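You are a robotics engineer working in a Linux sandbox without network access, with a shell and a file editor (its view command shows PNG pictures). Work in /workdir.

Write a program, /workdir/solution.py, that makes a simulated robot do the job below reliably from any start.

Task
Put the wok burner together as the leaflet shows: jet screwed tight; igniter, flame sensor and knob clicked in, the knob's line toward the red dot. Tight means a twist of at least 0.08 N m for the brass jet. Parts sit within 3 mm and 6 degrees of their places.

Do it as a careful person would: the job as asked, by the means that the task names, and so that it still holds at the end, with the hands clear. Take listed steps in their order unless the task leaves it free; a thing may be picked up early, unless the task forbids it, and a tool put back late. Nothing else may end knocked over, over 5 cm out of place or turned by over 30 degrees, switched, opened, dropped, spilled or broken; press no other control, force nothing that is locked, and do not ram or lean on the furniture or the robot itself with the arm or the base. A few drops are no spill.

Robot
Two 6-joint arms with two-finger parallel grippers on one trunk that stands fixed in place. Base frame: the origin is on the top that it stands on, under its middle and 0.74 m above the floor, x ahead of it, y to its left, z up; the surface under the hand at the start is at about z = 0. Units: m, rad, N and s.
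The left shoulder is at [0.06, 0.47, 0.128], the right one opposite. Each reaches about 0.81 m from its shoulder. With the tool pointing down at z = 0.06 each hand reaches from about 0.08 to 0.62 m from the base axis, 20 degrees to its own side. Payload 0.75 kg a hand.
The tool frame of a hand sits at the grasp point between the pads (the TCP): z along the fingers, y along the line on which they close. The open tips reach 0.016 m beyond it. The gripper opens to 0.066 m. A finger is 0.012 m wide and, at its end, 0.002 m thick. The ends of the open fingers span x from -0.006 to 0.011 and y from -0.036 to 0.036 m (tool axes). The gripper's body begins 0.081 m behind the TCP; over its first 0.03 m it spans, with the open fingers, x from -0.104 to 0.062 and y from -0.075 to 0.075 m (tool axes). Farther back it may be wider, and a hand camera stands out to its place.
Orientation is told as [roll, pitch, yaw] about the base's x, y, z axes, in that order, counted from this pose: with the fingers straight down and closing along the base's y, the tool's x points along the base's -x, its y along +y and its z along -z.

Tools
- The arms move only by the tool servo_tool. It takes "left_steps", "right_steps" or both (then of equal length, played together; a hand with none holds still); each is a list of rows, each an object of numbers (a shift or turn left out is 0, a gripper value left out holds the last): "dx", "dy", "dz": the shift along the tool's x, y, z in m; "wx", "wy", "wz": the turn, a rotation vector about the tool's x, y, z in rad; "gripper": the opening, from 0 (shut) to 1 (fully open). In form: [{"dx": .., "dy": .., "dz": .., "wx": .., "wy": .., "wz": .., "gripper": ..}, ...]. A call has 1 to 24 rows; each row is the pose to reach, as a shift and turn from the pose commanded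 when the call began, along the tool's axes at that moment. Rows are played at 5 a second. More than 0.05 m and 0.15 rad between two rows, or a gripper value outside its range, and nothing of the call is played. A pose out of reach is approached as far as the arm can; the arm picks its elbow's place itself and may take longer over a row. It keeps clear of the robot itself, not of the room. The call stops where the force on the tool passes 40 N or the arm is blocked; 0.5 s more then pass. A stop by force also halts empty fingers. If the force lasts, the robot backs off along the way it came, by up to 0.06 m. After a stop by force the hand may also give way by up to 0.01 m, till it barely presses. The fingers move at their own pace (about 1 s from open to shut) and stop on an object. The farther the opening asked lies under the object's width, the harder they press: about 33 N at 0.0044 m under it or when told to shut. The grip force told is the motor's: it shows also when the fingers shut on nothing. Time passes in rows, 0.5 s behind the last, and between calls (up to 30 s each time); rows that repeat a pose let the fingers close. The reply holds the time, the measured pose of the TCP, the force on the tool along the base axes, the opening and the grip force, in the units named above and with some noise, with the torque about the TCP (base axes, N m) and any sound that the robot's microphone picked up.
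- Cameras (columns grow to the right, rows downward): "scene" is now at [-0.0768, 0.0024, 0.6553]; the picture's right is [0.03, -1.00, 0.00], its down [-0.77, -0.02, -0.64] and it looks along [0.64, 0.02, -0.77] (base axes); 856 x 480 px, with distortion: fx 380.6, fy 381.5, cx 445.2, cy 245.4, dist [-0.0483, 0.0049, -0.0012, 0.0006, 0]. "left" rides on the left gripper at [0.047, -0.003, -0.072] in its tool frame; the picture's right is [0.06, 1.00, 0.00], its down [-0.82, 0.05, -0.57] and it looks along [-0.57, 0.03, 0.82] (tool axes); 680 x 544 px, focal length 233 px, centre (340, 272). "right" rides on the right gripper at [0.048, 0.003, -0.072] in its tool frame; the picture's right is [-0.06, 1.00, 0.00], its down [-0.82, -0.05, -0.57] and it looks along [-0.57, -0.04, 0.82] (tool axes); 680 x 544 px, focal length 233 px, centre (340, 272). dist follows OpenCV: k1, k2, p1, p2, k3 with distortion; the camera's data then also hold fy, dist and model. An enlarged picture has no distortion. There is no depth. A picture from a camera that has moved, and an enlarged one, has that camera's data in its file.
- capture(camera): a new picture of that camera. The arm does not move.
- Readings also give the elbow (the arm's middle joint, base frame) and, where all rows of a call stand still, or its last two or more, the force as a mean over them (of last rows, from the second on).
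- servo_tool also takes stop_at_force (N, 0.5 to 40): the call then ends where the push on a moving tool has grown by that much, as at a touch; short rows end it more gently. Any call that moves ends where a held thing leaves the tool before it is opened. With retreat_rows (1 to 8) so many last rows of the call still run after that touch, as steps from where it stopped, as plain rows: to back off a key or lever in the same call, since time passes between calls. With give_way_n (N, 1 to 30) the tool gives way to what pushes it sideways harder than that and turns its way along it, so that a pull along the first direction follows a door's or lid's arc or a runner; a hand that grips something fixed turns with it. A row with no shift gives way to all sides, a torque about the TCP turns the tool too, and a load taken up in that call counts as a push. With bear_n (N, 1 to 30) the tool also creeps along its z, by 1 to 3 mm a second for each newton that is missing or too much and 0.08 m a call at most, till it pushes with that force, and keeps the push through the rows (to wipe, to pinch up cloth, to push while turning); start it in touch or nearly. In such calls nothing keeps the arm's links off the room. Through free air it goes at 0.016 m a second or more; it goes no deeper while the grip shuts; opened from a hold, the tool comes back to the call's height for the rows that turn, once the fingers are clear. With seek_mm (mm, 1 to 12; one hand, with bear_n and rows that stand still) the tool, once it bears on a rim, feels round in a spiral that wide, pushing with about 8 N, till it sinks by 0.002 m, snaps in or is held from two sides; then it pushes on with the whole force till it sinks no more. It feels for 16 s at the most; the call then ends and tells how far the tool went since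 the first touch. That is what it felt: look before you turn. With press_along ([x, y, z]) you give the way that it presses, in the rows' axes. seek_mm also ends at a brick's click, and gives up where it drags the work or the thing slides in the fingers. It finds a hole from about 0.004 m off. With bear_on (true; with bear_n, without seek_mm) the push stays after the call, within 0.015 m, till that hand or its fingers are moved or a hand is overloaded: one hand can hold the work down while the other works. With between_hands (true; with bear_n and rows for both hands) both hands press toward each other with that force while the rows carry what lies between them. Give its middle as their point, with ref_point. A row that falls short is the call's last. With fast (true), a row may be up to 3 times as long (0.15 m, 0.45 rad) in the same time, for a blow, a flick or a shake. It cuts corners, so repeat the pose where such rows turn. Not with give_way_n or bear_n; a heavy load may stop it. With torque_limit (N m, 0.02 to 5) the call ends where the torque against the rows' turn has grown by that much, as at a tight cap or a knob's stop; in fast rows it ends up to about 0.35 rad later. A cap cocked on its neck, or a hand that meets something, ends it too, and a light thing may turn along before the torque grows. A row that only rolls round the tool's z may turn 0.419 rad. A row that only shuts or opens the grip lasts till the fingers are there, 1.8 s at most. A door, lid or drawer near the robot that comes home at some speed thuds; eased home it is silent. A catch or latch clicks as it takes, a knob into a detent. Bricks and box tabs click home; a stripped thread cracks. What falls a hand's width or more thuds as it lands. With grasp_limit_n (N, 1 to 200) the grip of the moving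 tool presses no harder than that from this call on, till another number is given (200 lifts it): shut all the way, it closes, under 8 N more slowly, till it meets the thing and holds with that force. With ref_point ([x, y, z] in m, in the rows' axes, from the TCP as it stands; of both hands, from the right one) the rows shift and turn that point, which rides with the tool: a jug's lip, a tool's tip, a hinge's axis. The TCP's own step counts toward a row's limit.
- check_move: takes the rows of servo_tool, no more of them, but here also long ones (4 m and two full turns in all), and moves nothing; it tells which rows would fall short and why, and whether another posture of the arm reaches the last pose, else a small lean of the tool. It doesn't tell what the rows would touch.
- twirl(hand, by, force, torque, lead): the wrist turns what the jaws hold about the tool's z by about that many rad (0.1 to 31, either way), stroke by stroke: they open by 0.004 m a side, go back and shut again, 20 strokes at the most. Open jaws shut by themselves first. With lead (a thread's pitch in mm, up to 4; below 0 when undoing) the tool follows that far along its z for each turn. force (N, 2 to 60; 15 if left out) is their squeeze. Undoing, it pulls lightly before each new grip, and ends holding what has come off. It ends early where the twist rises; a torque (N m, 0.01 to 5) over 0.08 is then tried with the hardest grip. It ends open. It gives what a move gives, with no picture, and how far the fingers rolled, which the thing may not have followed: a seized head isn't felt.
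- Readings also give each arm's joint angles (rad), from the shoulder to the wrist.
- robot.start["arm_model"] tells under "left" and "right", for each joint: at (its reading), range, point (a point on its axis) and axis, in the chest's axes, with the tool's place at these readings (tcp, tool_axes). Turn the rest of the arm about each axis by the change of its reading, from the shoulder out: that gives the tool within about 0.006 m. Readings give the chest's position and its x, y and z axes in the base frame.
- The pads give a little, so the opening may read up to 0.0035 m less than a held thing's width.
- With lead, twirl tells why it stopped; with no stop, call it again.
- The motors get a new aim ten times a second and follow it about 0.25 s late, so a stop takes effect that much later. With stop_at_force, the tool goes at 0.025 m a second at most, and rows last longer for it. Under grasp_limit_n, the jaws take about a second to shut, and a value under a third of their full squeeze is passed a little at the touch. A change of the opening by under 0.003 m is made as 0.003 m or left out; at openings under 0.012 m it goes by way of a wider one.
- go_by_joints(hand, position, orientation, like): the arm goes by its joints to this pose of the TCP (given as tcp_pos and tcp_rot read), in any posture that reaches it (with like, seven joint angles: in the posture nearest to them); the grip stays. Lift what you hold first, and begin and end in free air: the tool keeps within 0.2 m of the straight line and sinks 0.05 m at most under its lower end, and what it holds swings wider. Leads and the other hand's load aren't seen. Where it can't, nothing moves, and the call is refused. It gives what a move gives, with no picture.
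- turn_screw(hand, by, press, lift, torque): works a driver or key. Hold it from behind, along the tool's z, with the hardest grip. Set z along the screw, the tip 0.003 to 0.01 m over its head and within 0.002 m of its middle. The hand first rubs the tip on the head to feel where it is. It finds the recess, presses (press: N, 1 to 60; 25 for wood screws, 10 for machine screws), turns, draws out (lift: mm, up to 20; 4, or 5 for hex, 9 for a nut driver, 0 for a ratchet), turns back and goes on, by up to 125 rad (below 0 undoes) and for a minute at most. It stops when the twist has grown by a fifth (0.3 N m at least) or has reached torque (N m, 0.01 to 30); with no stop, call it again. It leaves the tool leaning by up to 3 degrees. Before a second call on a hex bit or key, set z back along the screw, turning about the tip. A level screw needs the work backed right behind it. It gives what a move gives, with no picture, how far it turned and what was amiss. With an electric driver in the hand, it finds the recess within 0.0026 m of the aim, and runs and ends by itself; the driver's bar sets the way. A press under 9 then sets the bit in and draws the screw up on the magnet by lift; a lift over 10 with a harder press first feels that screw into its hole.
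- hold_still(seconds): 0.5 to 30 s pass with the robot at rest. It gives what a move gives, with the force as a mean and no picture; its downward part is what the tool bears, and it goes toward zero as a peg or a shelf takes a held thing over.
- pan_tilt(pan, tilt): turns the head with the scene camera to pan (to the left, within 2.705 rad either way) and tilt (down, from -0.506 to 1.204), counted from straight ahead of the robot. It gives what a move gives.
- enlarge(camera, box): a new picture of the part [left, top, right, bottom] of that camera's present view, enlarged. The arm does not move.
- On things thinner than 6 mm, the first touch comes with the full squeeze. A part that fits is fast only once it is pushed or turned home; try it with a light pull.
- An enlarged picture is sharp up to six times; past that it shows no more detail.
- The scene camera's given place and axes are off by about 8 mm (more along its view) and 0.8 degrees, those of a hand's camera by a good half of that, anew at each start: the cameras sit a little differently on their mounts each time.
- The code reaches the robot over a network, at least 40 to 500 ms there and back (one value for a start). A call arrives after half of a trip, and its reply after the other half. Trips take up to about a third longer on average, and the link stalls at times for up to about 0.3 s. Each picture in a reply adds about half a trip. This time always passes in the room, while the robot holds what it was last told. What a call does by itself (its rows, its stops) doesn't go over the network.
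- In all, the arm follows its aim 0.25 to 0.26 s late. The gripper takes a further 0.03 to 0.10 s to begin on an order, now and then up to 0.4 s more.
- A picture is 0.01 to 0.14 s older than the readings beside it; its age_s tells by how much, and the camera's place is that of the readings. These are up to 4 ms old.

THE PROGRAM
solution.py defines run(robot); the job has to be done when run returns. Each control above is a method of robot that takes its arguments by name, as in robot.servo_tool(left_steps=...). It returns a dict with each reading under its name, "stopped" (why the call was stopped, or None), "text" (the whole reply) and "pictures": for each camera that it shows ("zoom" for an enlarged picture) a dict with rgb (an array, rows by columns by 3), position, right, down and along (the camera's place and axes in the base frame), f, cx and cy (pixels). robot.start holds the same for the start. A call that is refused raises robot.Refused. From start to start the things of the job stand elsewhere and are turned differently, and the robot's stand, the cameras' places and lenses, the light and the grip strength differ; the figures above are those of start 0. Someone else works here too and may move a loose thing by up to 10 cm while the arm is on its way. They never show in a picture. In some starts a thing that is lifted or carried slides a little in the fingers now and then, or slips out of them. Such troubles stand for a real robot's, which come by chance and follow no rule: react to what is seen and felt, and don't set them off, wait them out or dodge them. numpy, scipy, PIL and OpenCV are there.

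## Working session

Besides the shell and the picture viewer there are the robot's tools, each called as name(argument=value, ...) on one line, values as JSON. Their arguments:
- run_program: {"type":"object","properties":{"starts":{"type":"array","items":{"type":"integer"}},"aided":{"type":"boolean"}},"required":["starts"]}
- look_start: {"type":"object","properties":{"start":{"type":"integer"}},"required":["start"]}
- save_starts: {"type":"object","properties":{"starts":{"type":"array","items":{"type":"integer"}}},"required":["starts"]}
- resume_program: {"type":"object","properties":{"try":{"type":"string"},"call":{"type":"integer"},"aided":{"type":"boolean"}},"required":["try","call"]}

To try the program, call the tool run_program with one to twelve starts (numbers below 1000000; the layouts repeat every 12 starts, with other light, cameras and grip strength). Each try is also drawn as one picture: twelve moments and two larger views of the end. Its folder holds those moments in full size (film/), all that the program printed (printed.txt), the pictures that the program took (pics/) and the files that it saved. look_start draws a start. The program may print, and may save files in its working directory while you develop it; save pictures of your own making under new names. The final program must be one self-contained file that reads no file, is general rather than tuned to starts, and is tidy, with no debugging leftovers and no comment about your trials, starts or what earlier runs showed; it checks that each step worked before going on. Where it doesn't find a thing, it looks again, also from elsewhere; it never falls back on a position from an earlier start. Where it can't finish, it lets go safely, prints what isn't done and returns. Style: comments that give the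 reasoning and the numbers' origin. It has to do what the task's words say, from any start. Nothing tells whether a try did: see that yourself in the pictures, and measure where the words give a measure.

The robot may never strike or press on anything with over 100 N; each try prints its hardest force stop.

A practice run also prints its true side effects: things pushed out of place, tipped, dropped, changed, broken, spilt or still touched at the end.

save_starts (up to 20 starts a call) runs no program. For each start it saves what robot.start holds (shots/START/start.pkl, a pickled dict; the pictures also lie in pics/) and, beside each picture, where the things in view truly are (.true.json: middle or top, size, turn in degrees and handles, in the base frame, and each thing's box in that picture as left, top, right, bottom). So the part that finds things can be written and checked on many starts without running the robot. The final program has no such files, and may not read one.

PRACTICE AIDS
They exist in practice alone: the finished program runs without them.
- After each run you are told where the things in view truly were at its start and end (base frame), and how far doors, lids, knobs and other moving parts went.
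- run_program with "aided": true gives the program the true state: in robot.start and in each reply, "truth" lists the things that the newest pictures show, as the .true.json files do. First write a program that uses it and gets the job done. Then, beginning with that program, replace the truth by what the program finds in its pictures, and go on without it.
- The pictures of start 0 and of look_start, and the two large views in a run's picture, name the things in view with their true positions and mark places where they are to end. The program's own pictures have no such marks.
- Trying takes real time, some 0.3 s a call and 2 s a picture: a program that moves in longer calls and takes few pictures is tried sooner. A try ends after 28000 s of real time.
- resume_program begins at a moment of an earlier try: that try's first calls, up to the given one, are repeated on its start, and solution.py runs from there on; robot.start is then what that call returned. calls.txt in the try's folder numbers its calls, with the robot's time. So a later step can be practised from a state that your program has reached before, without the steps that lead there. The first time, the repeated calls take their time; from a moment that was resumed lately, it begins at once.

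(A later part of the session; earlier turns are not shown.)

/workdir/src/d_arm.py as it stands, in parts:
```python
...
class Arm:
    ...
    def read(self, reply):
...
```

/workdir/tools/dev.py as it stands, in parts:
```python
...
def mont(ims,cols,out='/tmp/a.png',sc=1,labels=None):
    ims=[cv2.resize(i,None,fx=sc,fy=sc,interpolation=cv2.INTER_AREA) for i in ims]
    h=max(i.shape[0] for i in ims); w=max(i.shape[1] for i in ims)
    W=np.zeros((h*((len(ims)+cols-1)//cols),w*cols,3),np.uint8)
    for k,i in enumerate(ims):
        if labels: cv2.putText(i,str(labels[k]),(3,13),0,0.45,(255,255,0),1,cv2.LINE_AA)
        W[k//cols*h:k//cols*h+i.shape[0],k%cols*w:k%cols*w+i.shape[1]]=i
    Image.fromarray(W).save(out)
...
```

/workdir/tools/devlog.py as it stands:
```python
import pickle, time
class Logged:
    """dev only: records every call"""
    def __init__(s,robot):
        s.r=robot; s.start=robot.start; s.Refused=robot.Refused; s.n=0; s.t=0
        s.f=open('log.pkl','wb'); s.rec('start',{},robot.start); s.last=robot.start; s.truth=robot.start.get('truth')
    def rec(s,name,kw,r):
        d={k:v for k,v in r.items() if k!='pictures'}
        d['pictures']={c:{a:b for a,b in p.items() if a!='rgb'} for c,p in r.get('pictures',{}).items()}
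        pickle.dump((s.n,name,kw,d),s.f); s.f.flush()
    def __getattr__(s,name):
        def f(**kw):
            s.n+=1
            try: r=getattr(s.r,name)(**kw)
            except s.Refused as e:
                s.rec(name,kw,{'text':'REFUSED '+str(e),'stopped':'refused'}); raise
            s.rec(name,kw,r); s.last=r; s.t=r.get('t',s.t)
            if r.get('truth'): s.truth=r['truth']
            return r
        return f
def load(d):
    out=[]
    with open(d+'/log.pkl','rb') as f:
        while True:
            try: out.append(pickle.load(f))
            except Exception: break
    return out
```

```bash
cd /workdir && cat src/c_shapes.py src/f_plan.py src/z_run.py
```

```text
# ----------------------------------------------------------------------------- the kit
# Sizes in this section are in mm and were measured on the kit. The burner's frame has its
# origin on the steel top under the jet, x away from the knob and z up.

def ring(inner, outer, height, lead):
    """A ring whose bore is chamfered at both ends."""
    return Turned([(outer, 0), (outer, height), (inner + lead, height), (inner, height - lead),
                   (inner, lead), (inner + lead, 0)])


def peg(radius, low, high, at=(0, 0)):
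    return Turned([(0, low), (radius, low), (radius, high), (0, high)], at)


def slot(y, zs, angle=0.0, wider=0.0):
    """The four walls that take the post of a pan support."""
    x0, x1, y0, y1 = np.add((12.4, 16.1, 5.3, 9), wider)
    return [box(SLOT_R + side * np.array(xs), y + side * np.array(ys), zs, angle, creases=False)
            for xs, ys in (((x0, x1), (-y1, y1)), ((0.5 - x1, x1 - 0.5), (y0, y1)))
            for side in (1, -1)]


def place(x, y, z, angle=0.0):
    return pose(rotation=turn(angle * Z)) @ pose(np.array([x, y, z]) * MM)


SPINDLE_X, DOT_X, PIN_Y, SLOT_R, BOARD, TABLE = -115, -84, 69, 108, -45, -57
SLOT_ANGLES = np.array([135, 45, -45, -135]) * DEG
RACK_YS = (-190, -250, -310, -370)
SLOTS = [place(SLOT_R, 0, 0, angle) for angle in SLOT_ANGLES]
RACKS = [place(SLOT_R, y, BOARD) for y in RACK_YS]
# The red dot, the collar and stud in the middle, the spindle, two sockets and four slots.
FITTINGS = [
    peg(3.8, 0, 0.1, (DOT_X, 0)),
    Turned([(15.8, 0), (20.8, 0), (20.8, 5.1), (19.3, 6.6), (15.8, 6.6)]),
    Turned([(0, 0), (7.9, 0), (7.9, 3.7), (2.9, 3.7), (2.9, 11), (1.9, 12), (0, 12)]),
    Turned([(0, 0), (8.1, 0), (8.1, 4.2), (7, 5.2), (2.9, 5.2), (2.9, 17.6), (1.7, 18.8),
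            (0, 18.8)], (SPINDLE_X, 0)),
    *(Turned([(3, 0), (8, 0), (8, 13.7), (3.9, 13.7), (3, 12.6)], (0, y)) for y in (PIN_Y, -PIN_Y)),
    *(wall for angle in SLOT_ANGLES for wall in slot(0, (0, 17.3), angle))]
# The burner's base; the board under it and the table.
BASE = box((-150, 125), (-125, 125), (BOARD, 0))
TOPS = [Block([(x, side * y, z) for x, y in ((-183, 426), (-179, 430), (152, 430), (156, 426))
               for side in (1, -1) for z in (TABLE, BOARD)]),
        box((-600, 400), (-620, 620), (-100, TABLE))]
# On the board: the supports' racks, two holders and the bezel's rails.
STANDS = [*(wall for y in RACK_YS for wall in slot(y, (BOARD, BOARD + 13.8), wider=0.35)),
          *(peg(9, BOARD, BOARD + 14, (-132, y)) for y in (-250, -310)),
          *(box((-67, -17), (y - 3, y + 3), (BOARD, BOARD + 8)) for y in (-363, -387))]
# Out of bounds: wherever the leaflet may lean behind the base, and all beyond the table's edges.
BOUNDS = [Block([(x, y, z) for y in (-290, 290)
                 for x, z in ((172, TABLE), (400, TABLE), (400, 220), (305, 220))]),
          box((400, 500), (-660, 660), (TABLE, 270)),
          *(box((-200, 500), (side * 660, side * 760), (TABLE, 270)) for side in (1, -1))]


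class Part(Body):
    """A loose part. Its frame has the origin in the middle of its foot.

    mass: in kg, from its size and metal. seats: where it belongs, in the burner's frame.
    depth: how far it is led into its seat; fall: how far it then slides on by itself.
    holds: where fingers can take it, each (middle, width, ways, bites), with the hand's yaws
    in degrees and how far the tips may reach past that middle. marks: what shows its turn,
    which repeats folds times (0: it is round). rests: the tilts at which it lies still.
    """

    def __init__(self, name, colour, mass, solids, seats, depth, holds, marks=(), folds=0,
                 rests=(0, 180), reversible=False, fastening=None, fall=0):
        super().__init__(list(solids) + list(marks))
        self.name, self.colour, self.seats, self.holds = name, colour, seats, holds
        self.depth, self.folds, self.rests = depth * MM, folds, np.array(rests) * DEG
        self.reversible, self.fastening = reversible, fastening
        self.mass, self.fall = mass, fall * MM
        # How proud it may stand till it is fastened; on its seat's rim it would be higher.
        self.slack = max(depth - 6, 5) * MM * bool(fastening)
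        self.marks = Body(marks, spacing=MM) if marks else None
        self.skin = self.surface(4 * MM)
        self.coat = self.skin[np.hypot(*self.skin[:, :2].T) > 4 * MM]   # but for bare steel pins
        self.middle = (self.skin.min(0) + self.skin.max(0)) / 2
        self.radius = np.linalg.norm(self.skin - self.middle, axis=1).max()
        self.spacing = float(np.clip(self.radius / 20, 0.8 * MM, 2 * MM))
        self.outline = Body(solids, spacing=2 * self.spacing)
        self.sure = False       # whether T was seen clearly, or is a guess
        self.seat, self.fast = None, False      # the seat that it has been seen in; fastened?

    @property
    def centre(self):
        return carry(self.T, self.middle)

    def about(self, centre, R):
        return pose(centre - R @ self.middle, R)


class Support(Part):
    """A pan support: a post and an arm, cut from 10 mm plate."""

    # x and z, counter-clockwise; the first six make the post.
    OUTLINE = [(-12, 64), (-12, 1), (-11, 0), (11, 0), (12, 1), (12, 64), (12, 75.8), (9.8, 78),
               (-60.8, 78), (-62, 76.8), (-62, 70.5), (-60.8, 69.3), (-30, 64)]
    # Which way is up for it at rest: on a face, its foot, its top, its back, or on foot and tip.
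    UPS = np.array([Y, -Y, Z, -Z, -X, unit((70, 0, 50))])

    def __init__(self):
        solids = [Block([(x, y, z) for y in (-5, 5) for x, z in outline], False)
                  for outline in (self.OUTLINE[:6], self.OUTLINE[5:])]
        holds = [((-6, 0, 68), 10, (0, 180), [8]),
                 *(((0, 0, z), 24, (90, -90), (5, 1, -1)) for z in (47, 36))]
        super().__init__("pan support", "black", 0.17, solids, SLOTS, 17.5, holds, folds=1,
                         rests=(0, 90))

    def edges(self, eye):
        """The joint between post and arm does not show."""
        found = super().edges(eye)
        x, _, z = carry(inverse(self.T), found[0]).T / MM
        return [column[(abs(z - 64) > 0.1) | (x < -11.9)] for column in found]


def kit():
    """The parts in the leaflet's order."""
    pin = [Turned([(0, 0), (2, 0), (3, 1), (3, 12.1), (6, 12.1), (6, 31), (5, 32), (1.9, 32),
                   (1.9, 41), (1, 41.8), (0, 41.8)])]
    pin_holds = [((0, 0, 22), 12, [0], (3.5, 2, 0.6)),
                 *(((0, 0, z), 12, [0], [2]) for z in (15, 29))]
    return [
        Part("jet", "brass", 0.03,
             [Turned([(3.6, 0), (8.9, 0), (8.9, 13), (8, 13), (4, 17), (0, 17), (0, 10), (3, 10),
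                      (3, 0.6)])],
             [place(0, 0, 3.6)], 8.4, [((0, 0, 7.5), 17.6, [0], (3.5, 1.5))], rests=(0, 90, 180),
             fastening="thread"),
        Part("igniter", "white", 0.01, pin, [place(0, PIN_Y, 1.1)], 12.7, pin_holds,
             rests=[90], fastening="click"),
        Part("flame sensor", "copper", 0.02, pin, [place(0, -PIN_Y, 1.1)], 12.7, pin_holds,
             rests=[90], fastening="click"),
        Part("mixing tube", "grey", 0.1, [ring(21.1, 26, 26, 1)], [place(0, 0, 0)], 7,
             [((0, 0, 16), 52, [0], [6])], rests=(0, 90), reversible=True),
        Part("burner head", "grey", 0.25,
             [Turned([(10.8, 0), (19.5, 0), (20.5, 1), (20.5, 7), (26.1, 7), (26.1, 13),
                      (15.1, 13), (15.1, 22.2), (14, 23.4), (10.8, 23.4)]),
              Turned([(37.8, 7), (56, 7), (56, 13), (42.4, 13), (42.4, 17.6),
                      (41.2, 18.8), (37.8, 18.8)])],
             [place(0, 0, 19)], 7, [((0, 0, 19), 30.2, range(0, 120, 15), (4, 2.5))], folds=3,
             marks=[box((-37.7, -25.8), (-4.9, 4.9), (7.5, 12.2), k * 120 * DEG)
                    for k in range(3)]),
        # Its weight levers this ring out of a shallow grip, and in a deep one the inner
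        # finger meets the head's collar before the ring is down.
        Part("flame ring", "brass", 0.45, [ring(43, 56, 13, 1)], [place(0, 0, 32)], 0.5,
             [((0, 49.5, 10), 13, (0, 180), [6.5])], rests=[0], reversible=True, fall=5.5),
        Part("cover ring", "black", 0.3,
             [Turned([(38, 0), (41, 0), (42.3, 1), (42.3, 5.8), (58, 5.8), (58, 9.9), (56, 11.9),
                      (40, 11.9), (38, 9.9)])],
             [place(0, 0, 39.2)], 6, [((0, 48, 8), 20, (0, 180), [5])]),
        Part("crown", "brass", 0.1, [ring(15.3, 21, 18, 1)], [place(0, 0, 32)], 10.5,
             [((0, 0, 12), 42, [0], (5, 3))], rests=(0, 90),
             reversible=True),
        Part("centre disc", "black", 0.1,
             [Turned([(0, 0), (13.8, 0), (14.8, 1), (14.8, 5), (23, 5), (23, 10.2), (20.8, 12.4),
                      (0, 13.7)])],
             [place(0, 0, 45)], 5, [((0, 0, 7.5), 46, [0], (4.5, 3))]),
        *(Support() for _ in SLOTS),
        Part("bezel", "green", 0.01, [ring(8.4, 23, 5, 0.7)], [place(SPINDLE_X, 0, 0)], 19,
             [((0, 0, 3), 46, [0], (1.8, 0.8, -0.3))], rests=[0], reversible=True),
        Part("knob", "black", 0.02,
             [Turned([(3, 0), (17, 0), (17, 20), (15, 22), (0, 22), (0, 15), (3, 15)])],
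             [place(SPINDLE_X, 0, 5.2)], 14, [((0, 0, 12), 34, range(0, 360, 15), [6])], folds=1,
             marks=[box((1.5, 15), (-1.5, 1.5), (22, 22.2))],
             rests=(0, 90, 180), fastening="click")]


# The hand's frame has its origin midway between the fingertips and the axes of the tool.
OPEN = 0.066
# Sections of a finger: z, x from and to, y from and to (counted from the tip's inner face).
FINGER_END = (0, -4.9, 4.9, -0.2, 1.4), (-45, -23.5, 15.5, 5.1, 16.8)
FINGER_PAD = (1, -6, 6, 0, 1.6), (-12, -9.9, 7.7, 1.2, 5.5)     # as felt: 1 mm more than is seen
FINGER_ROOT = ((-42, -23.5, 16, 4, 18), (-62, -32, 29, 4, 28), (-75, -32, 29, 5, 29),
               (-97, -23, 21, 5, 29))
# The fingers' rail, the two cameras and the wrist, with a little to spare.
PALM = [box((-34, 26), (-76, 76), (-124, -94)), box((20, 62), (-13, 13), (-101, -76)),
        box((-108, -52), (-23, 23), (-158, -106)), box((-54, 22), (-24, 24), (-245, -120))]
# The least room that the robot keeps around an arm's foot, from the shoulder.
FOOT = Turned([(0, -128), (92, -128), (92, -28), (70, 40), (0, 40)])
MAST = peg(90, 0, 600, (-110, 0))       # and that around the head's mast, in the base frame


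@functools.lru_cache(None)
def finger_pair(sections, gap_mm):
    return [Block([(x, side * (gap_mm / 2 + y), z) for z, x0, x1, y0, y1 in sections
                   for x in (x0, x1) for y in (y0, y1)], False) for side in (1, -1)]


def fingers(gap):
    return [piece for sections in (FINGER_END, FINGER_ROOT)
            for piece in finger_pair(sections, round(gap / MM))]


@functools.lru_cache(None)
def hand_cloud(gap_mm):
    """Points all over the hand, closest together at the fingers' ends."""
    return np.vstack([Body(finger_pair(FINGER_END, gap_mm)).surface(5 * MM),
                      Body(finger_pair(FINGER_PAD, gap_mm)).surface(3 * MM),
                      Body(finger_pair(FINGER_ROOT, gap_mm) + PALM).surface(16 * MM)])


# ----------------------------------------------------------------------------- planning

# How much wider than a part the fingers may open, and the cost of making do with that.
ROOMS = {12 * MM: 0, 7 * MM: 0.5, 4 * MM: 1.3}
BACK = 45 * MM      # from this far back along its fingers the hand looks, comes and leaves
ABOVE = 15 * MM     # a part is lifted this far clear before it travels
HANDLING = 1.5      # what one more taking or setting down costs, against awkward postures

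# G: the hand in the part's frame. gaps: the fingers' opening before and after a carry.
Grip = collections.namedtuple("Grip", "G width cost gaps", defaults=[None])
# One carry. pinch: the grip before the fingers shut.
Leg = collections.namedtuple("Leg", "arm grip pinch start goal")


@functools.lru_cache(None)
def grips(part):
    """All ways to hold a part, with the hand tipped about its closing line in steps. The shut
    hand has to fit, and the open fingers have to come in past the rest of the part."""
    found, body = [], part.at(np.eye(4))
    for rank, (middle, width, ways, bites) in enumerate(part.holds):
        ends = Body(finger_pair(FINGER_END, width + 12)).surface(3 * MM)
        shanks = np.vstack([ends - back * Z for back in np.linspace(0, BACK, 7)])
        shanks = shanks[shanks[:, 2] < -8 * MM]
        for way, tilt, bite in itertools.product(ways, np.arange(-180, 180, 7.5), bites):
            R = tool_axes(way * DEG, tilt * DEG)
            G = pose((middle + bite * R[:, 2]) * MM, R)
            if body.distance(carry(G, hand_cloud(round(width))), MM).min() > -1.5 * MM and (
                    body.distance(carry(G, shanks), 3 * MM).min() > 2.5 * MM):
                found.append(Grip(G, width * MM, 0.5 * rank + 0.2 * (bites[0] - bite)))
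    return found


def askew(grip, T, angle):
    """A grip on a part in pose T with the hand turned about the vertical. The fingers' breadth
    then adds to the width."""
    return grip._replace(G=pose(grip.G[:3, 3], turn(angle * T[2, :3]) @ grip.G[:3, :3]),
                         width=grip.width + 12 * MM * abs(angle))


def alike(part, T):
    """The poses in which the part looks the same as in T."""
    if not part.folds:
        if part.reversible and T[2, 2] < -0.5:
            T = part.about(carry(T, part.middle), T[:3, :3] @ DOWN)
        # Begin with a level closing line, which is the only good one for a lying part.
        T = T @ pose(rotation=turn(Z * bearing(T[2, :3])))
    angles = np.linspace(0, 2 * np.pi, part.folds or 24, False)
    return np.array([T @ pose(rotation=turn(angle * Z)) for angle in angles])


class Planner:
    """Chooses hands, grips, stopovers and ways through the air."""

    def __init__(self, bench, arms, eye):
        self.bench, self.arms, self.eye = bench, arms, eye

    def awkwardness(self, arm, hands, width):
        """A quick cost of many hand poses: infinite out of reach or with a corner in a top."""
        cost = np.full(hands.shape[:-2], np.inf)
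        likely = (hands[..., 2, 2] < -0.2) & (abs(hands[..., 2, 1]) < 0.6)
        H = hands[likely]
        if len(H):
            q = arm.joints_for(H)
            value = (arm.chain.discomfort(q) + np.arccos(-H[:, 2, 2].clip(-1)) ** 2
                     + np.nan_to_num(0.1 * abs(q[:, 3]) + 0.05 * abs(q[:, 5])))
            some = np.flatnonzero(np.isfinite(value))
            solids = finger_pair(FINGER_PAD, round(width / MM)) + PALM
            corners = np.vstack([solid.corners for solid in solids])
            points = corners @ H[some, :3, :3].transpose(0, 2, 1) + H[some, None, :3, 3]
            room = self.bench.tops.distance(points.reshape(-1, 3), MM)
            value[some[(room.reshape(points.shape[:2]) < -0.3 * MM).any(1)]] = np.inf
            cost[likely] = value
        return cost

    def crowding(self, arm, part, T, grip):
        """The cost of how near the open hand comes to other things, at the part, backed off
        and lifted, and the best opening. The wish for room grows from the fingertips back,
        as the hand may be turned a few degrees from where it is thought to be."""
        H, best = T @ grip.G, (np.inf, None)
        poses = [H, H @ pose(-BACK * Z), shifted(H, (self.bench.rim(part, T) + ABOVE) * Z)]
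        for room, cost in ROOMS.items():
            if cost >= best[0]:
                break
            gap = min(grip.width + room, OPEN)
            cloud, tight = hand_cloud(round(gap / MM)), []
            points = np.vstack([carry(hand, cloud) for hand in poses])
            for bodies, least in (([self.bench.tops], 1.5 * MM),
                                  (self.bench.obstacles(part), 4 * MM)):
                wish = np.tile(least + np.minimum(-0.12 * cloud[:, 2], 12 * MM), len(poses))
                tight.append(((distances(bodies, points, 18 * MM) + 0.6 * MM) / wish).min())
            if min(tight) > 0.15:
                best = min(best, (cost + 5 * ((1 - np.array(tight)).clip(0) ** 2).sum(), gap))
        if best[1] is None or not arm.reaches(poses):
            return np.inf, None
        hidden = Body(fingers(grip.width) + PALM, H).cut(T[:3, 3], unit([self.eye - T[:3, 3]]))
        return best[0] + 0.7 * np.isfinite(hidden[0]), best[1]

    def stopovers(self, part):
        """Free places to set the part down for a new grip, each with its cost. Near the
        steel top's edge the hand can come in flat, which turning a part over needs."""
        bench = self.bench
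        spots = [(x, side * y, z) for side in (1, -1) for x, y, z in (
            (-60, 25, 0), (-122, 45, 0), (-122, 98, 0), (-32, 100, 0), (32, 100, 0),
            (-110, 200, BOARD), (-20, 215, BOARD), (-245, 40, TABLE), (-245, 130, TABLE))]
        upright = [np.eye(3)] * (0 in part.rests)
        sides, found = lying(part, 31 * DEG) * (np.pi / 2 in part.rests), []
        if isinstance(part, Support):
            # It stands safely only in a slot or rack; once fallen it may be left as it fell.
            tents = [turn(way * DEG * Z) @ turn_onto(part.UPS[-1], Z) for way in range(0, 360, 30)]
            upright = []
            sides = sides if abs(part.T[2, 1]) > 0.7 else tents * int(part.T[2, 2] < 0.9)
            found = [(place, 0.7 * (place.body is bench.stands))
                     for place in bench.free(part, SLOTS, RACKS)]
        for spot, R in itertools.product(spots, upright + sides):
            rise = -((part.skin - part.middle) @ R[2]).min()
            body = bench.stands if spot[2] else bench.fittings
            local = part.about(np.array(spot) * MM + rise * Z, R)
            T = body.T @ local
            if distances(bench.obstacles(part), carry(T, part.skin)).min() > 8 * MM and (
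                    bench.level_around(part, carry(T, part.middle))):
                # A part with a mark can be left in several turns; a lying one may roll.
                turns = np.linspace(0, 2 * np.pi / part.folds, 6, False) if (
                    part.folds and R[2, 2] > 0.5) else [0]
                found += [(Place(body, local @ pose(rotation=turn(a * Z))), 0.3 * (1 - R[2, 2]))
                          for a in turns]
        return found

    def leg(self, part, seat, shunned):
        """The first carry on the cheapest way to the seat. Places and grips make a graph; its
        edges get their slow cost, the crowding, only once a cheapest way runs over them."""
        choices = grips(part)
        G, own = np.array([g.G for g in choices]), np.array([g.cost for g in choices])

        def table(placings, extra, skew=0.0):
            hands = placings[:, None] @ G
            hands[..., :3, :3] = turn(skew * Z) @ hands[..., :3, :3]
            return extra + HANDLING + np.hstack(
                [self.awkwardness(arm, hands, choices[0].width) + own / 2 for arm in self.arms])

        def grip_at(node, k, way):
            skew = 0 if node else skews[k // len(starts)]
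            return askew(choices[way % len(G)], places[node][k], skew)

        def cheapest():
            best = np.inf, None
            for tried in itertools.count():
                least = np.array([t.min(0) for t in tables])
                nodes, ways = np.nonzero(np.isfinite(least))
                graph = sparse.csr_matrix((least[nodes, ways], (nodes, len(tables) + ways)),
                                          (sum(least.shape),) * 2)
                hope, onward = sparse.csgraph.dijkstra(graph, False, 1, True)
                if best[0] <= hope[0] + 0.004 * tried:     # ever less choosy as the search drags on
                    return best
                node, steps = 0, []
                while node != 1:
                    way, after = onward[node] - len(tables), onward[onward[node]]
                    steps += [(end, tables[end][:, way].argmin(), way) for end in (node, after)]
                    node = after
                for node, k, way in set(steps) - set(gaps):
                    arm, grip = self.arms[way // len(G)], grip_at(node, k, way)
                    cost, gaps[node, k, way] = self.crowding(arm, part, places[node][k], grip)
                    tables[node][k, way] += cost
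                total = sum(tables[node][k, way] for node, k, way in steps)
                if total < best[0]:
                    best = total, steps

        # Where room is short, a lying pin is taken askew and turns in the shutting fingers.
        skews = np.array([0, 20, -20] if 0 not in part.rests and part.T[2, 2] < 0.5 else [0]) * DEG
        starts = alike(part, part.T)
        places = [np.vstack([starts] * len(skews)), alike(part, shifted(seat.T, part.fall * Z))]
        tables = [np.vstack([table(starts, 2.0 * bool(skew), skew) for skew in skews]),
                  table(places[1], 0.0)]
        bodies, gaps = [None, seat.body], {}
        # Each grip that has failed makes its neighbours (within about 25 degrees) much dearer.
        hands = (places[0][:, None] @ G)[..., :3, :3]
        failures = sum((np.tile((hands * H[:3, :3]).sum((2, 3)) > 2.8, 2) for H in shunned), 0)
        tables[0] += 2.5 ** failures - 1
        total, steps = cheapest()
        if total > tables[0].min() + tables[1].min() + 2 * HANDLING:
            for stopover, extra in self.stopovers(part):
                places.append(alike(part, stopover.T))
                bodies.append(stopover.body)
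                tables.append(table(places[-1], extra))
            total, steps = cheapest()
        if steps is None:
            raise Trouble(f"no hand can bring the {part.name} to its place")
        (_, first, way), (node, second, _) = steps[:2]
        goal = Place(bodies[node], inverse(bodies[node].T) @ places[node][second])
        grip = choices[way % len(G)]._replace(gaps=[gaps[step] for step in steps[:2]])
        return Leg(self.arms[way // len(G)], grip, grip_at(*steps[0]), places[0][first], goal)

    def lookout(self, points, part):
        """An arm and a pose of its hand from which its camera sees most of these points,
        with a wide berth to all that is known."""
        best, middle = (np.inf, None, None), points.mean(0)
        bodies = [self.bench.tops, *self.bench.obstacles()]
        cloud = hand_cloud(round(OPEN / MM))[::3]
        for arm, yaw, lean, back in itertools.product(
                self.arms, range(-135, 180, 45), (0, 20, 40), (0.07, 0.1, 0.14)):
            H = pose(middle, tool_axes(yaw * DEG, lean * DEG)) @ pose(-back * Z)
            cost = self.awkwardness(arm, H[None], OPEN)[0] + 10 * back + length(
                middle - arm.chain.shoulder)
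            if cost < best[0] and distances(bodies, carry(H, cloud)).min() > 20 * MM:
                rays = unit((H @ arm.eye)[:3, 3] - points)
                hidden = np.isfinite(first_cut(self.bench.solids(part), points + MM * Z, rays))
                cost += 8 * hidden.mean()
                best = (cost, arm, H) if cost < best[0] else best
        if best[1] is None:
            raise Trouble(f"no hand can look at {middle.round(3)}")
        return best[1:]

    def route(self, arm, T, gap, least=-0.5):
        """Joint angles on a free way to pose T, no higher than need be, in case the load
        should slip out. least: the share of the wished room that may be lacking, below zero."""
        cloud = hand_cloud(round(gap / MM))[::2]
        if arm.part:
            cloud = np.vstack([cloud, carry(inverse(arm.grip.G), sample(arm.part.skin, 150))])
        bodies = [self.bench.tops, *self.bench.obstacles(arm.part)]
        berth = ABOVE if arm.part else 2 * ABOVE

        def ease(corners, arriving=True):
            path = [corners[0], *arm.swing(corners, 0.4)]
            points = np.vstack([carry(arm.pose_at(q), cloud) for q in path])
            room = distances(bodies, points, berth).reshape(len(path), -1).min(1)
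            way = 0.05 * np.cumsum([0] + [length(b - a) for a, b in zip(path, path[1:])])
            # Near its ends the way can have no more room than they have.
            wish = np.minimum(room[0] + way, room[-1] + way[-1] - way if arriving else berth)
            wish = wish.clip(None, berth)
            return min(((room - wish + 2 * MM) / wish.clip(4 * MM)).min(), 0)

        def raised(H, aside, height):
            return arm.solve(shifted(H, aside + max(height - H[2, 3], 0) * Z), 0.7)

        def way_up(H, aside, height):
            return [raised(H, aside, H[2, 3]), raised(H, aside, height)]

        def best(options, merit):
            """The first option that lacks nothing, or else the one that lacks least."""
            found = -np.inf, options[0]
            for option in options:
                with contextlib.suppress(Trouble):
                    found = max(found, (merit(option), option), key=lambda entry: entry[0])
                if found[0] == 0:
                    break
            return found

        def corners(rise, pull):
            out, back = (way_up(H, aside, low + rise) for (H, _), aside in zip(ends, asides))
            middle = arm.pose_at((out[1] + back[1]) / 2)
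            inward = heading(bearing(arm.chain.shoulder - middle[:3, 3]))
            return [arm.q, *out, raised(middle, pull * inward, low + rise), *back[::-1], ends[1][1]]

        ends = [(arm.pose, arm.q), (T, arm.solve(T))]
        low = min(arm.pose[2, 3], T[2, 3])
        # From under something that overhangs, the hand first moves aside.
        steps = [0 * Z] + [r * MM * heading(k * 45 * DEG) for r in (20, 40, 65) for k in range(8)]
        asides = [best(steps, lambda aside: ease([q, *way_up(H, aside, H[2, 3] + 0.08)], False))[1]
                  for H, q in ends]
        shapes = sorted(itertools.product(np.arange(0, 0.2, 0.02), (0, 0.05, 0.1, 0.17)), key=sum)
        lack, shape = best(shapes, lambda shape: ease(corners(*shape)))
        if lack < least:
            raise Trouble(f"the {arm.name} hand has no free way to {T[:3, 3].round(3)}")
        return arm.swing(corners(*shape))


def run(robot):
    job = Job(robot)
    try:
        job.work()
        print("The wok burner is put together.")
    except (Trouble, Lost) as reason:
        job.retire()
        parts = job.bench.parts if job.bench else kit()
        print(f"Stopped: {reason}. Not done: "
              + ", ".join(part.name for part in parts if part.seat is None))
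```

```bash
cd /workdir && cat tools/hooks.py; ls runs/045_start215/pics | head -20; ls runs/045_start206/pics | tail -5; grep -n -i "slip\|left the\|thud" runs/045_start206/calls.txt | head; sed -n 1,5p runs/045_start206/calls.txt | cut -c1-200
```

```text
# dev only: logs what the job sees and does
import time, traceback
from devlog import Logged
cv2.setNumThreads(1)
class Stop(BaseException): pass
D=type('D',(),{})(); D.out=None; D.job=None; D.rec=None; D.t0=time.time(); D.fits=[]; D.maxtrouble=99; D.troubles=0
def say(*a):
    print('%4d %5.0f'%(D.robot.n,D.robot.t),*a,file=D.out,flush=True)
def truth_of(part):
    ts=[t for t in (D.robot.truth or []) if kind_of(t['name'])==kind_of(part.name)]
    return min(ts,key=lambda t:length(t['centre']-part.centre)) if ts and part.T is not None else None
def vs_truth(part):
    t=truth_of(part)
    if not t or D.base is None: return ''
    e=(part.centre-D.job.eyes.bench.stands.T[:3,3])-(t['centre']-D.base)
    return 'ERR %s tilt %.0f/%d'%((e/MM).round(1),angle_between(part.T[:3,2],Z)/DEG,t['tilt'])
def badly(part):
    t=truth_of(part)
    return t and D.base is not None and length((part.centre-D.job.eyes.bench.stands.T[:3,3])-(t['centre']-D.base))>7*MM or t and abs(angle_between(part.T[:3,2],Z)/DEG-t['tilt'])>12 and not part.reversible
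def snapshot(job):
    b=job.eyes.bench
    return dict(burner=b.burner,board=b.stands.T,parts=[(p.T,p.seat and p.seat.local) for p in b.parts],head=job.eyes.head,base=D.base,
      arms=[dict({k:copy.deepcopy(v) for k,v in a.__dict__.items() if k in('q','gap','tips','aim','ways','mount','eye','parked')},errors=(a.errors.mean.copy(),a.errors.cover.copy()),lag=(a.lag.weights.mean.copy(),a.lag.weights.cover.copy()),part=a.part and b.parts.index(a.part),grip=a.grip and tuple(a.grip)) for a in job.arms])
def restore(job,s):
    e=job.eyes; b=job.bench=e.bench=Bench(s['board'],[a.foot for a in job.arms]); b.move_burner(s['burner']); e.head=s['head']; D.base=s['base']
    for p,(T,seat) in zip(b.parts,s['parts']): p.T,p.seat=T,None if seat is None else Place(b.fittings,seat)
    for a,d in zip(job.arms,s['arms']):
        d=copy.deepcopy(d); d.pop('command',0); a.errors.mean,a.errors.cover=d.pop('errors'); a.lag.weights.mean,a.lag.weights.cover=d.pop('lag')
        k,g=d.pop('part'),d.pop('grip'); a.part=None if k is None else b.parts[k]; a.grip=g and Grip(*g); a.__dict__.update(d)
    job.planner=Planner(b,job.arms,e.head[:3,3])
def hook(cls,name,after,snap=False):
    f=getattr(cls,name)
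    def g(self,*a,**k):
        n0=len(D.fits); t0=time.process_time(); D.n0=n=D.robot.n; before=snap and snapshot(D.job); r=None; err=''
        try: r=f(self,*a,**k); return r
        except Trouble as e: err=' !!'+str(e); raise
        finally:
            try:
                msg=after(self,r,*a)
                if msg is not None: say(name,msg,' '.join('%.2f/%d'%x for x in D.fits[n0:][-6:]),'(%.1fs)'%(time.process_time()-t0),err)
                if snap and D.rec:
                    P=D.job.bench.parts
                    pickle.dump((n,D.robot.n,name,[('arm',x.name) if isinstance(x,Arm) else ('part',P.index(x)) if isinstance(x,Part) else None if isinstance(x,(Leg,list,Place)) else x for x in a],before,snapshot(D.job)),D.rec); D.rec.flush()
            except Exception as e: say(name,'hook failed',repr(e),err)
    setattr(cls,name,g)
_fi=Fit.__init__
def _fit(self,*a,**k): _fi(self,*a,**k); D.fits.append((self.support,self.count))
Fit.__init__=_fit
def rel(T): return (carry(inverse(D.job.eyes.bench.burner),T[:3,3])/MM).round(1)
def legtext(P,leg,part,*a):
    if leg is None: return part.name
    H=leg.goal.T@leg.grip.G; S=leg.start@leg.pinch.G
    return '%s %s lean %.0f -> %s lean %.0f room %s'%(part.name,leg.arm.name,np.arccos(np.clip(-S[2,2],-1,1))/DEG,rel(leg.goal.T).round(),np.arccos(np.clip(-H[2,2],-1,1))/DEG,((np.array(leg.grip.gaps)-leg.grip.width)/MM).round())
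_sa=Arm.seen_at
def _seen(self,T,cover):
    p=self.pose; _sa(self,T,cover); say('   seen_at',self.name,tw(twist_between(p,T)).round(1),'left',tw(twist_between(self.pose,T)).round(1))
Arm.seen_at=_seen
def extra(arm):
    t=[l for l in arm.reply['text'].split('\n') if l.strip() and not l.startswith(('t:','left','right','chest','head pan','stops so far'))]
    return 'F%s gap %.1f %s'%(arm.reply[arm.name+'_ft_force'],arm.gap/MM,' '.join(t))
def parttext(e,r,arm,part,*a):
    if part.T is None: return part.name+' none'
    return '%s %s at %s tilt %.1f yaw %.1f %s'%(arm.name,part.name,rel(part.T),angle_between(part.T[:3,2],Z)/DEG,wrap(bearing(part.T[:3,0])-bearing(e.bench.burner[:3,0]))/DEG,vs_truth(part))+(' inhand %s'%tw(twist_between(inverse(D.leg.grip.G),inverse(arm.grip.G))).round(1) if arm.part and D.leg else '')
def _leg(P,leg,*a): D.leg=leg; return legtext(P,leg,*a)
D.leg=None
hook(Planner,'leg',_leg)
hook(Eyes,'find_burner',lambda e,r,*a:str(r[:3,3]))
hook(Eyes,'find_fingers',lambda e,r,arm,*a:str(tw(twist_between(inverse(arm.tips)@arm.mount,arm.eye))))
hook(Eyes,'track_burner',lambda e,r,*a:str(tw(twist_between(e.bench.stands.T,e.bench.burner)).round(1)))
hook(Eyes,'side_views',lambda e,r,*a:str(len(r)))
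def _put(*a):
    if D.robot.n>getattr(D,"limit",2500): raise Stop()
    return ''
hook(Job,'put',_put)
hook(Eyes,'find_hand',lambda e,r,*a:str(r))
hook(Eyes,'survey',lambda e,r,*a:'; '.join('%s%s %s'%(p.name,'' if p.sure else '?','NONE' if p.T is None else vs_truth(p)) for p in e.bench.parts if p.seat is None and (p.T is None or badly(p) or not p.sure)))
hook(Eyes,'inspect',parttext,True); hook(Eyes,'measure',parttext,True)
for _n in('move','feel','approach'): hook(Arm,_n,lambda a,r,T,*x:'%s miss %s %s'%(a.name,tw(twist_between(T,a.pose)).round(1),extra(a)))
hook(Arm,'jaws',lambda a,r,*x:extra(a)); hook(Arm,'push',lambda a,r,f:'%.0f %s %s'%(length(f),rel(a.pose),extra(a)) if f.any() else None)
hook(Job,'travel',lambda j,r,a,T,*x:'%s miss %s'%(a.name,tw(twist_between(T,a.pose)).round(1)))
hook(Arm,'roll',lambda a,r,*x:'%s q6 %.2f tq %s gf %s %s %s'%(r,a.q[5],a.reply[a.name+'_torque'],a.reply[a.name+'_gripper_force'],rel(pose(a.roll_axis())),extra(a)))
hook(Job,'take',lambda j,r,p,*x:p.name,True)
hook(Job,'install',lambda j,r,p,*x:'======== %s %s wall %.0f'%(p.name,'DONE' if p.seat is not None else 'FAILED',time.time()-D.t0),True)
_rec=Job.recover
def _recover(self,*a):
    if sys.exc_info()[0]: D.troubles+=1; say('RECOVER',traceback.format_exc(limit=0).strip())
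    if D.troubles>D.maxtrouble: raise Stop()
    _rec(self,*a)
Job.recover=_recover
def records(d):
    out=[]
    with open(d+'/rec.pkl','rb') as f:
        while True:
            try: out.append(pickle.load(f))
            except Exception: return out
def devjob(robot,resume=None):
    D.robot=robot=Logged(robot); D.out=open('out.txt','w'); D.rec=open('rec.pkl','wb'); D.t0=time.time()
    if resume:
        d='/workdir/runs/'+resume[0]; robot.start=dict(load(d)[0][3],pictures={c:pic(d+'/pics/000_%s.png'%c) for c in('scene','left','right')})
    B=[t for t in robot.start.get('truth',[]) if 'base' in t['name']]
    D.base=np.array(B[0]['centre'])+.0125*heading((B[0]['yaw']+90)*DEG)+[0,0,.013] if B else None
    D.job=job=Job(robot)
    if resume: restore(job,[r for r in records(d) if r[0]==resume[1]][-1][4])
    return job
_dl=Eyes.review
def _review(self):
    n0=len(D.fits); s=[p for p in self.bench.parts if p.seat is not None]; _dl(self); f=D.fits[n0+1:]
    say('review',['UNSEATED '+p.name for p in s if p.seat is None],' '.join('%.2f/%d'%x for x in f))
Eyes.review=_review
000_left.json
000_left.png
000_right.json
000_right.png
000_scene.json
000_scene.png
005_scene.json
005_scene.png
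006_zoom.json
006_zoom.png
007_zoom.json
007_zoom.png
008_zoom.json
008_zoom.png
009_zoom.json
009_zoom.png
010_zoom.json
010_zoom.png
011_zoom.json
011_zoom.png
770_zoom.png
771_zoom.json
771_zoom.png
772_zoom.json
772_zoom.png
1 2.6 s go_by_joints
2 5.3 s go_by_joints
3 6.7 s pan_tilt
4 7.1 s capture
5 7.6 s enlarge
```

```bash
cd /workdir && python - <<'E'
exec(open('tools/dev.py').read())
import re
def near(run,pt,lo=0,hi=9999,n=4):
    out=[]
    for f in sorted(glob.glob(f'runs/{run}/pics/*.png'),key=lambda f:int(os.path.basename(f).split('_')[0])):
        k=int(os.path.basename(f).split('_')[0])
        if not lo<=k<=hi: continue
        d=json.load(open(f[:-4]+'.json'))
        p=np.array(pt)-d['position']; z=p@d['along']
        u,v=p@d['right']/z*d['f']+d['cx'],p@d['down']/z*d['f']+d['cy']
        w,h=Image.open(f).size
        if z>0 and 0<u<w and 0<v<h: out.append((round(d['f']/z/1000,2),f,int(u),int(v),np.round(d['position'],2).tolist()))
    return out
a=near('045_start215',[0.154,-0.372,0.005]); 
seen={}
for x in a:
    key=tuple(x[4])
    if key not in seen or x[0]>seen[key][0]: seen[key]=x
for x in sorted(seen.values(),reverse=True)[:10]: print(x)
b=near('045_start206',[0.432,0.247,0.043],lo=480); 
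print(sorted(b,reverse=True)[:6])
ims=[np.array(Image.open(x[1]).convert('RGB')) for x in sorted(seen.values(),reverse=True)[:4]+sorted(b,reverse=True)[:1]+[x for x in b if x[0]<3][-1:]]
mont(ims,3,'/tmp/a.png',.7)
E
```

```text
(np.float64(10.37), 'runs/045_start215/pics/843_zoom.png', 259, 255, [0.18, -0.37, 0.1])
(np.float64(8.03), 'runs/045_start215/pics/395_zoom.png', 271, 266, [0.2, -0.37, 0.12])
(np.float64(7.99), 'runs/045_start215/pics/840_zoom.png', 267, 273, [0.2, -0.37, 0.13])
(np.float64(7.96), 'runs/045_start215/pics/473_zoom.png', 268, 254, [0.18, -0.37, 0.13])
(np.float64(7.13), 'runs/045_start215/pics/385_zoom.png', 394, 385, [0.15, -0.27, 0.13])
(np.float64(3.02), 'runs/045_start215/pics/025_zoom.png', 733, 387, [-0.08, -0.0, 0.65])
(np.float64(1.65), 'runs/045_start215/pics/345_zoom.png', 312, 308, [0.41, 0.16, 0.1])
(np.float64(1.64), 'runs/045_start215/pics/292_zoom.png', 116, 513, [0.26, 0.47, 0.4])
(np.float64(1.48), 'runs/045_start215/pics/634_right.png', 288, 7, [0.17, -0.32, 0.24])
(np.float64(1.32), 'runs/045_start215/pics/307_zoom.png', 327, 184, [0.4, 0.12, 0.11])
[(np.float64(3.76), 'runs/045_start206/pics/501_zoom.png', 185, 442, [0.38, 0.32, 0.13]), (np.float64(3.44), 'runs/045_start206/pics/498_zoom.png', 201, 433, [0.38, 0.32, 0.16]), (np.float64(2.56), 'runs/045_start206/pics/486_zoom.png', 63, 147, [-0.08, -0.0, 0.65]), (np.float64(2.52), 'runs/045_start206/pics/770_zoom.png', 468, 226, [-0.08, -0.0, 0.65]), (np.float64(2.52), 'runs/045_start206/pics/768_zoom.png', 468, 226, [-0.08, -0.0, 0.65]), (np.float64(2.52), 'runs/045_start206/pics/760_zoom.png', 468, 226, [-0.08, -0.0, 0.65])]
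```

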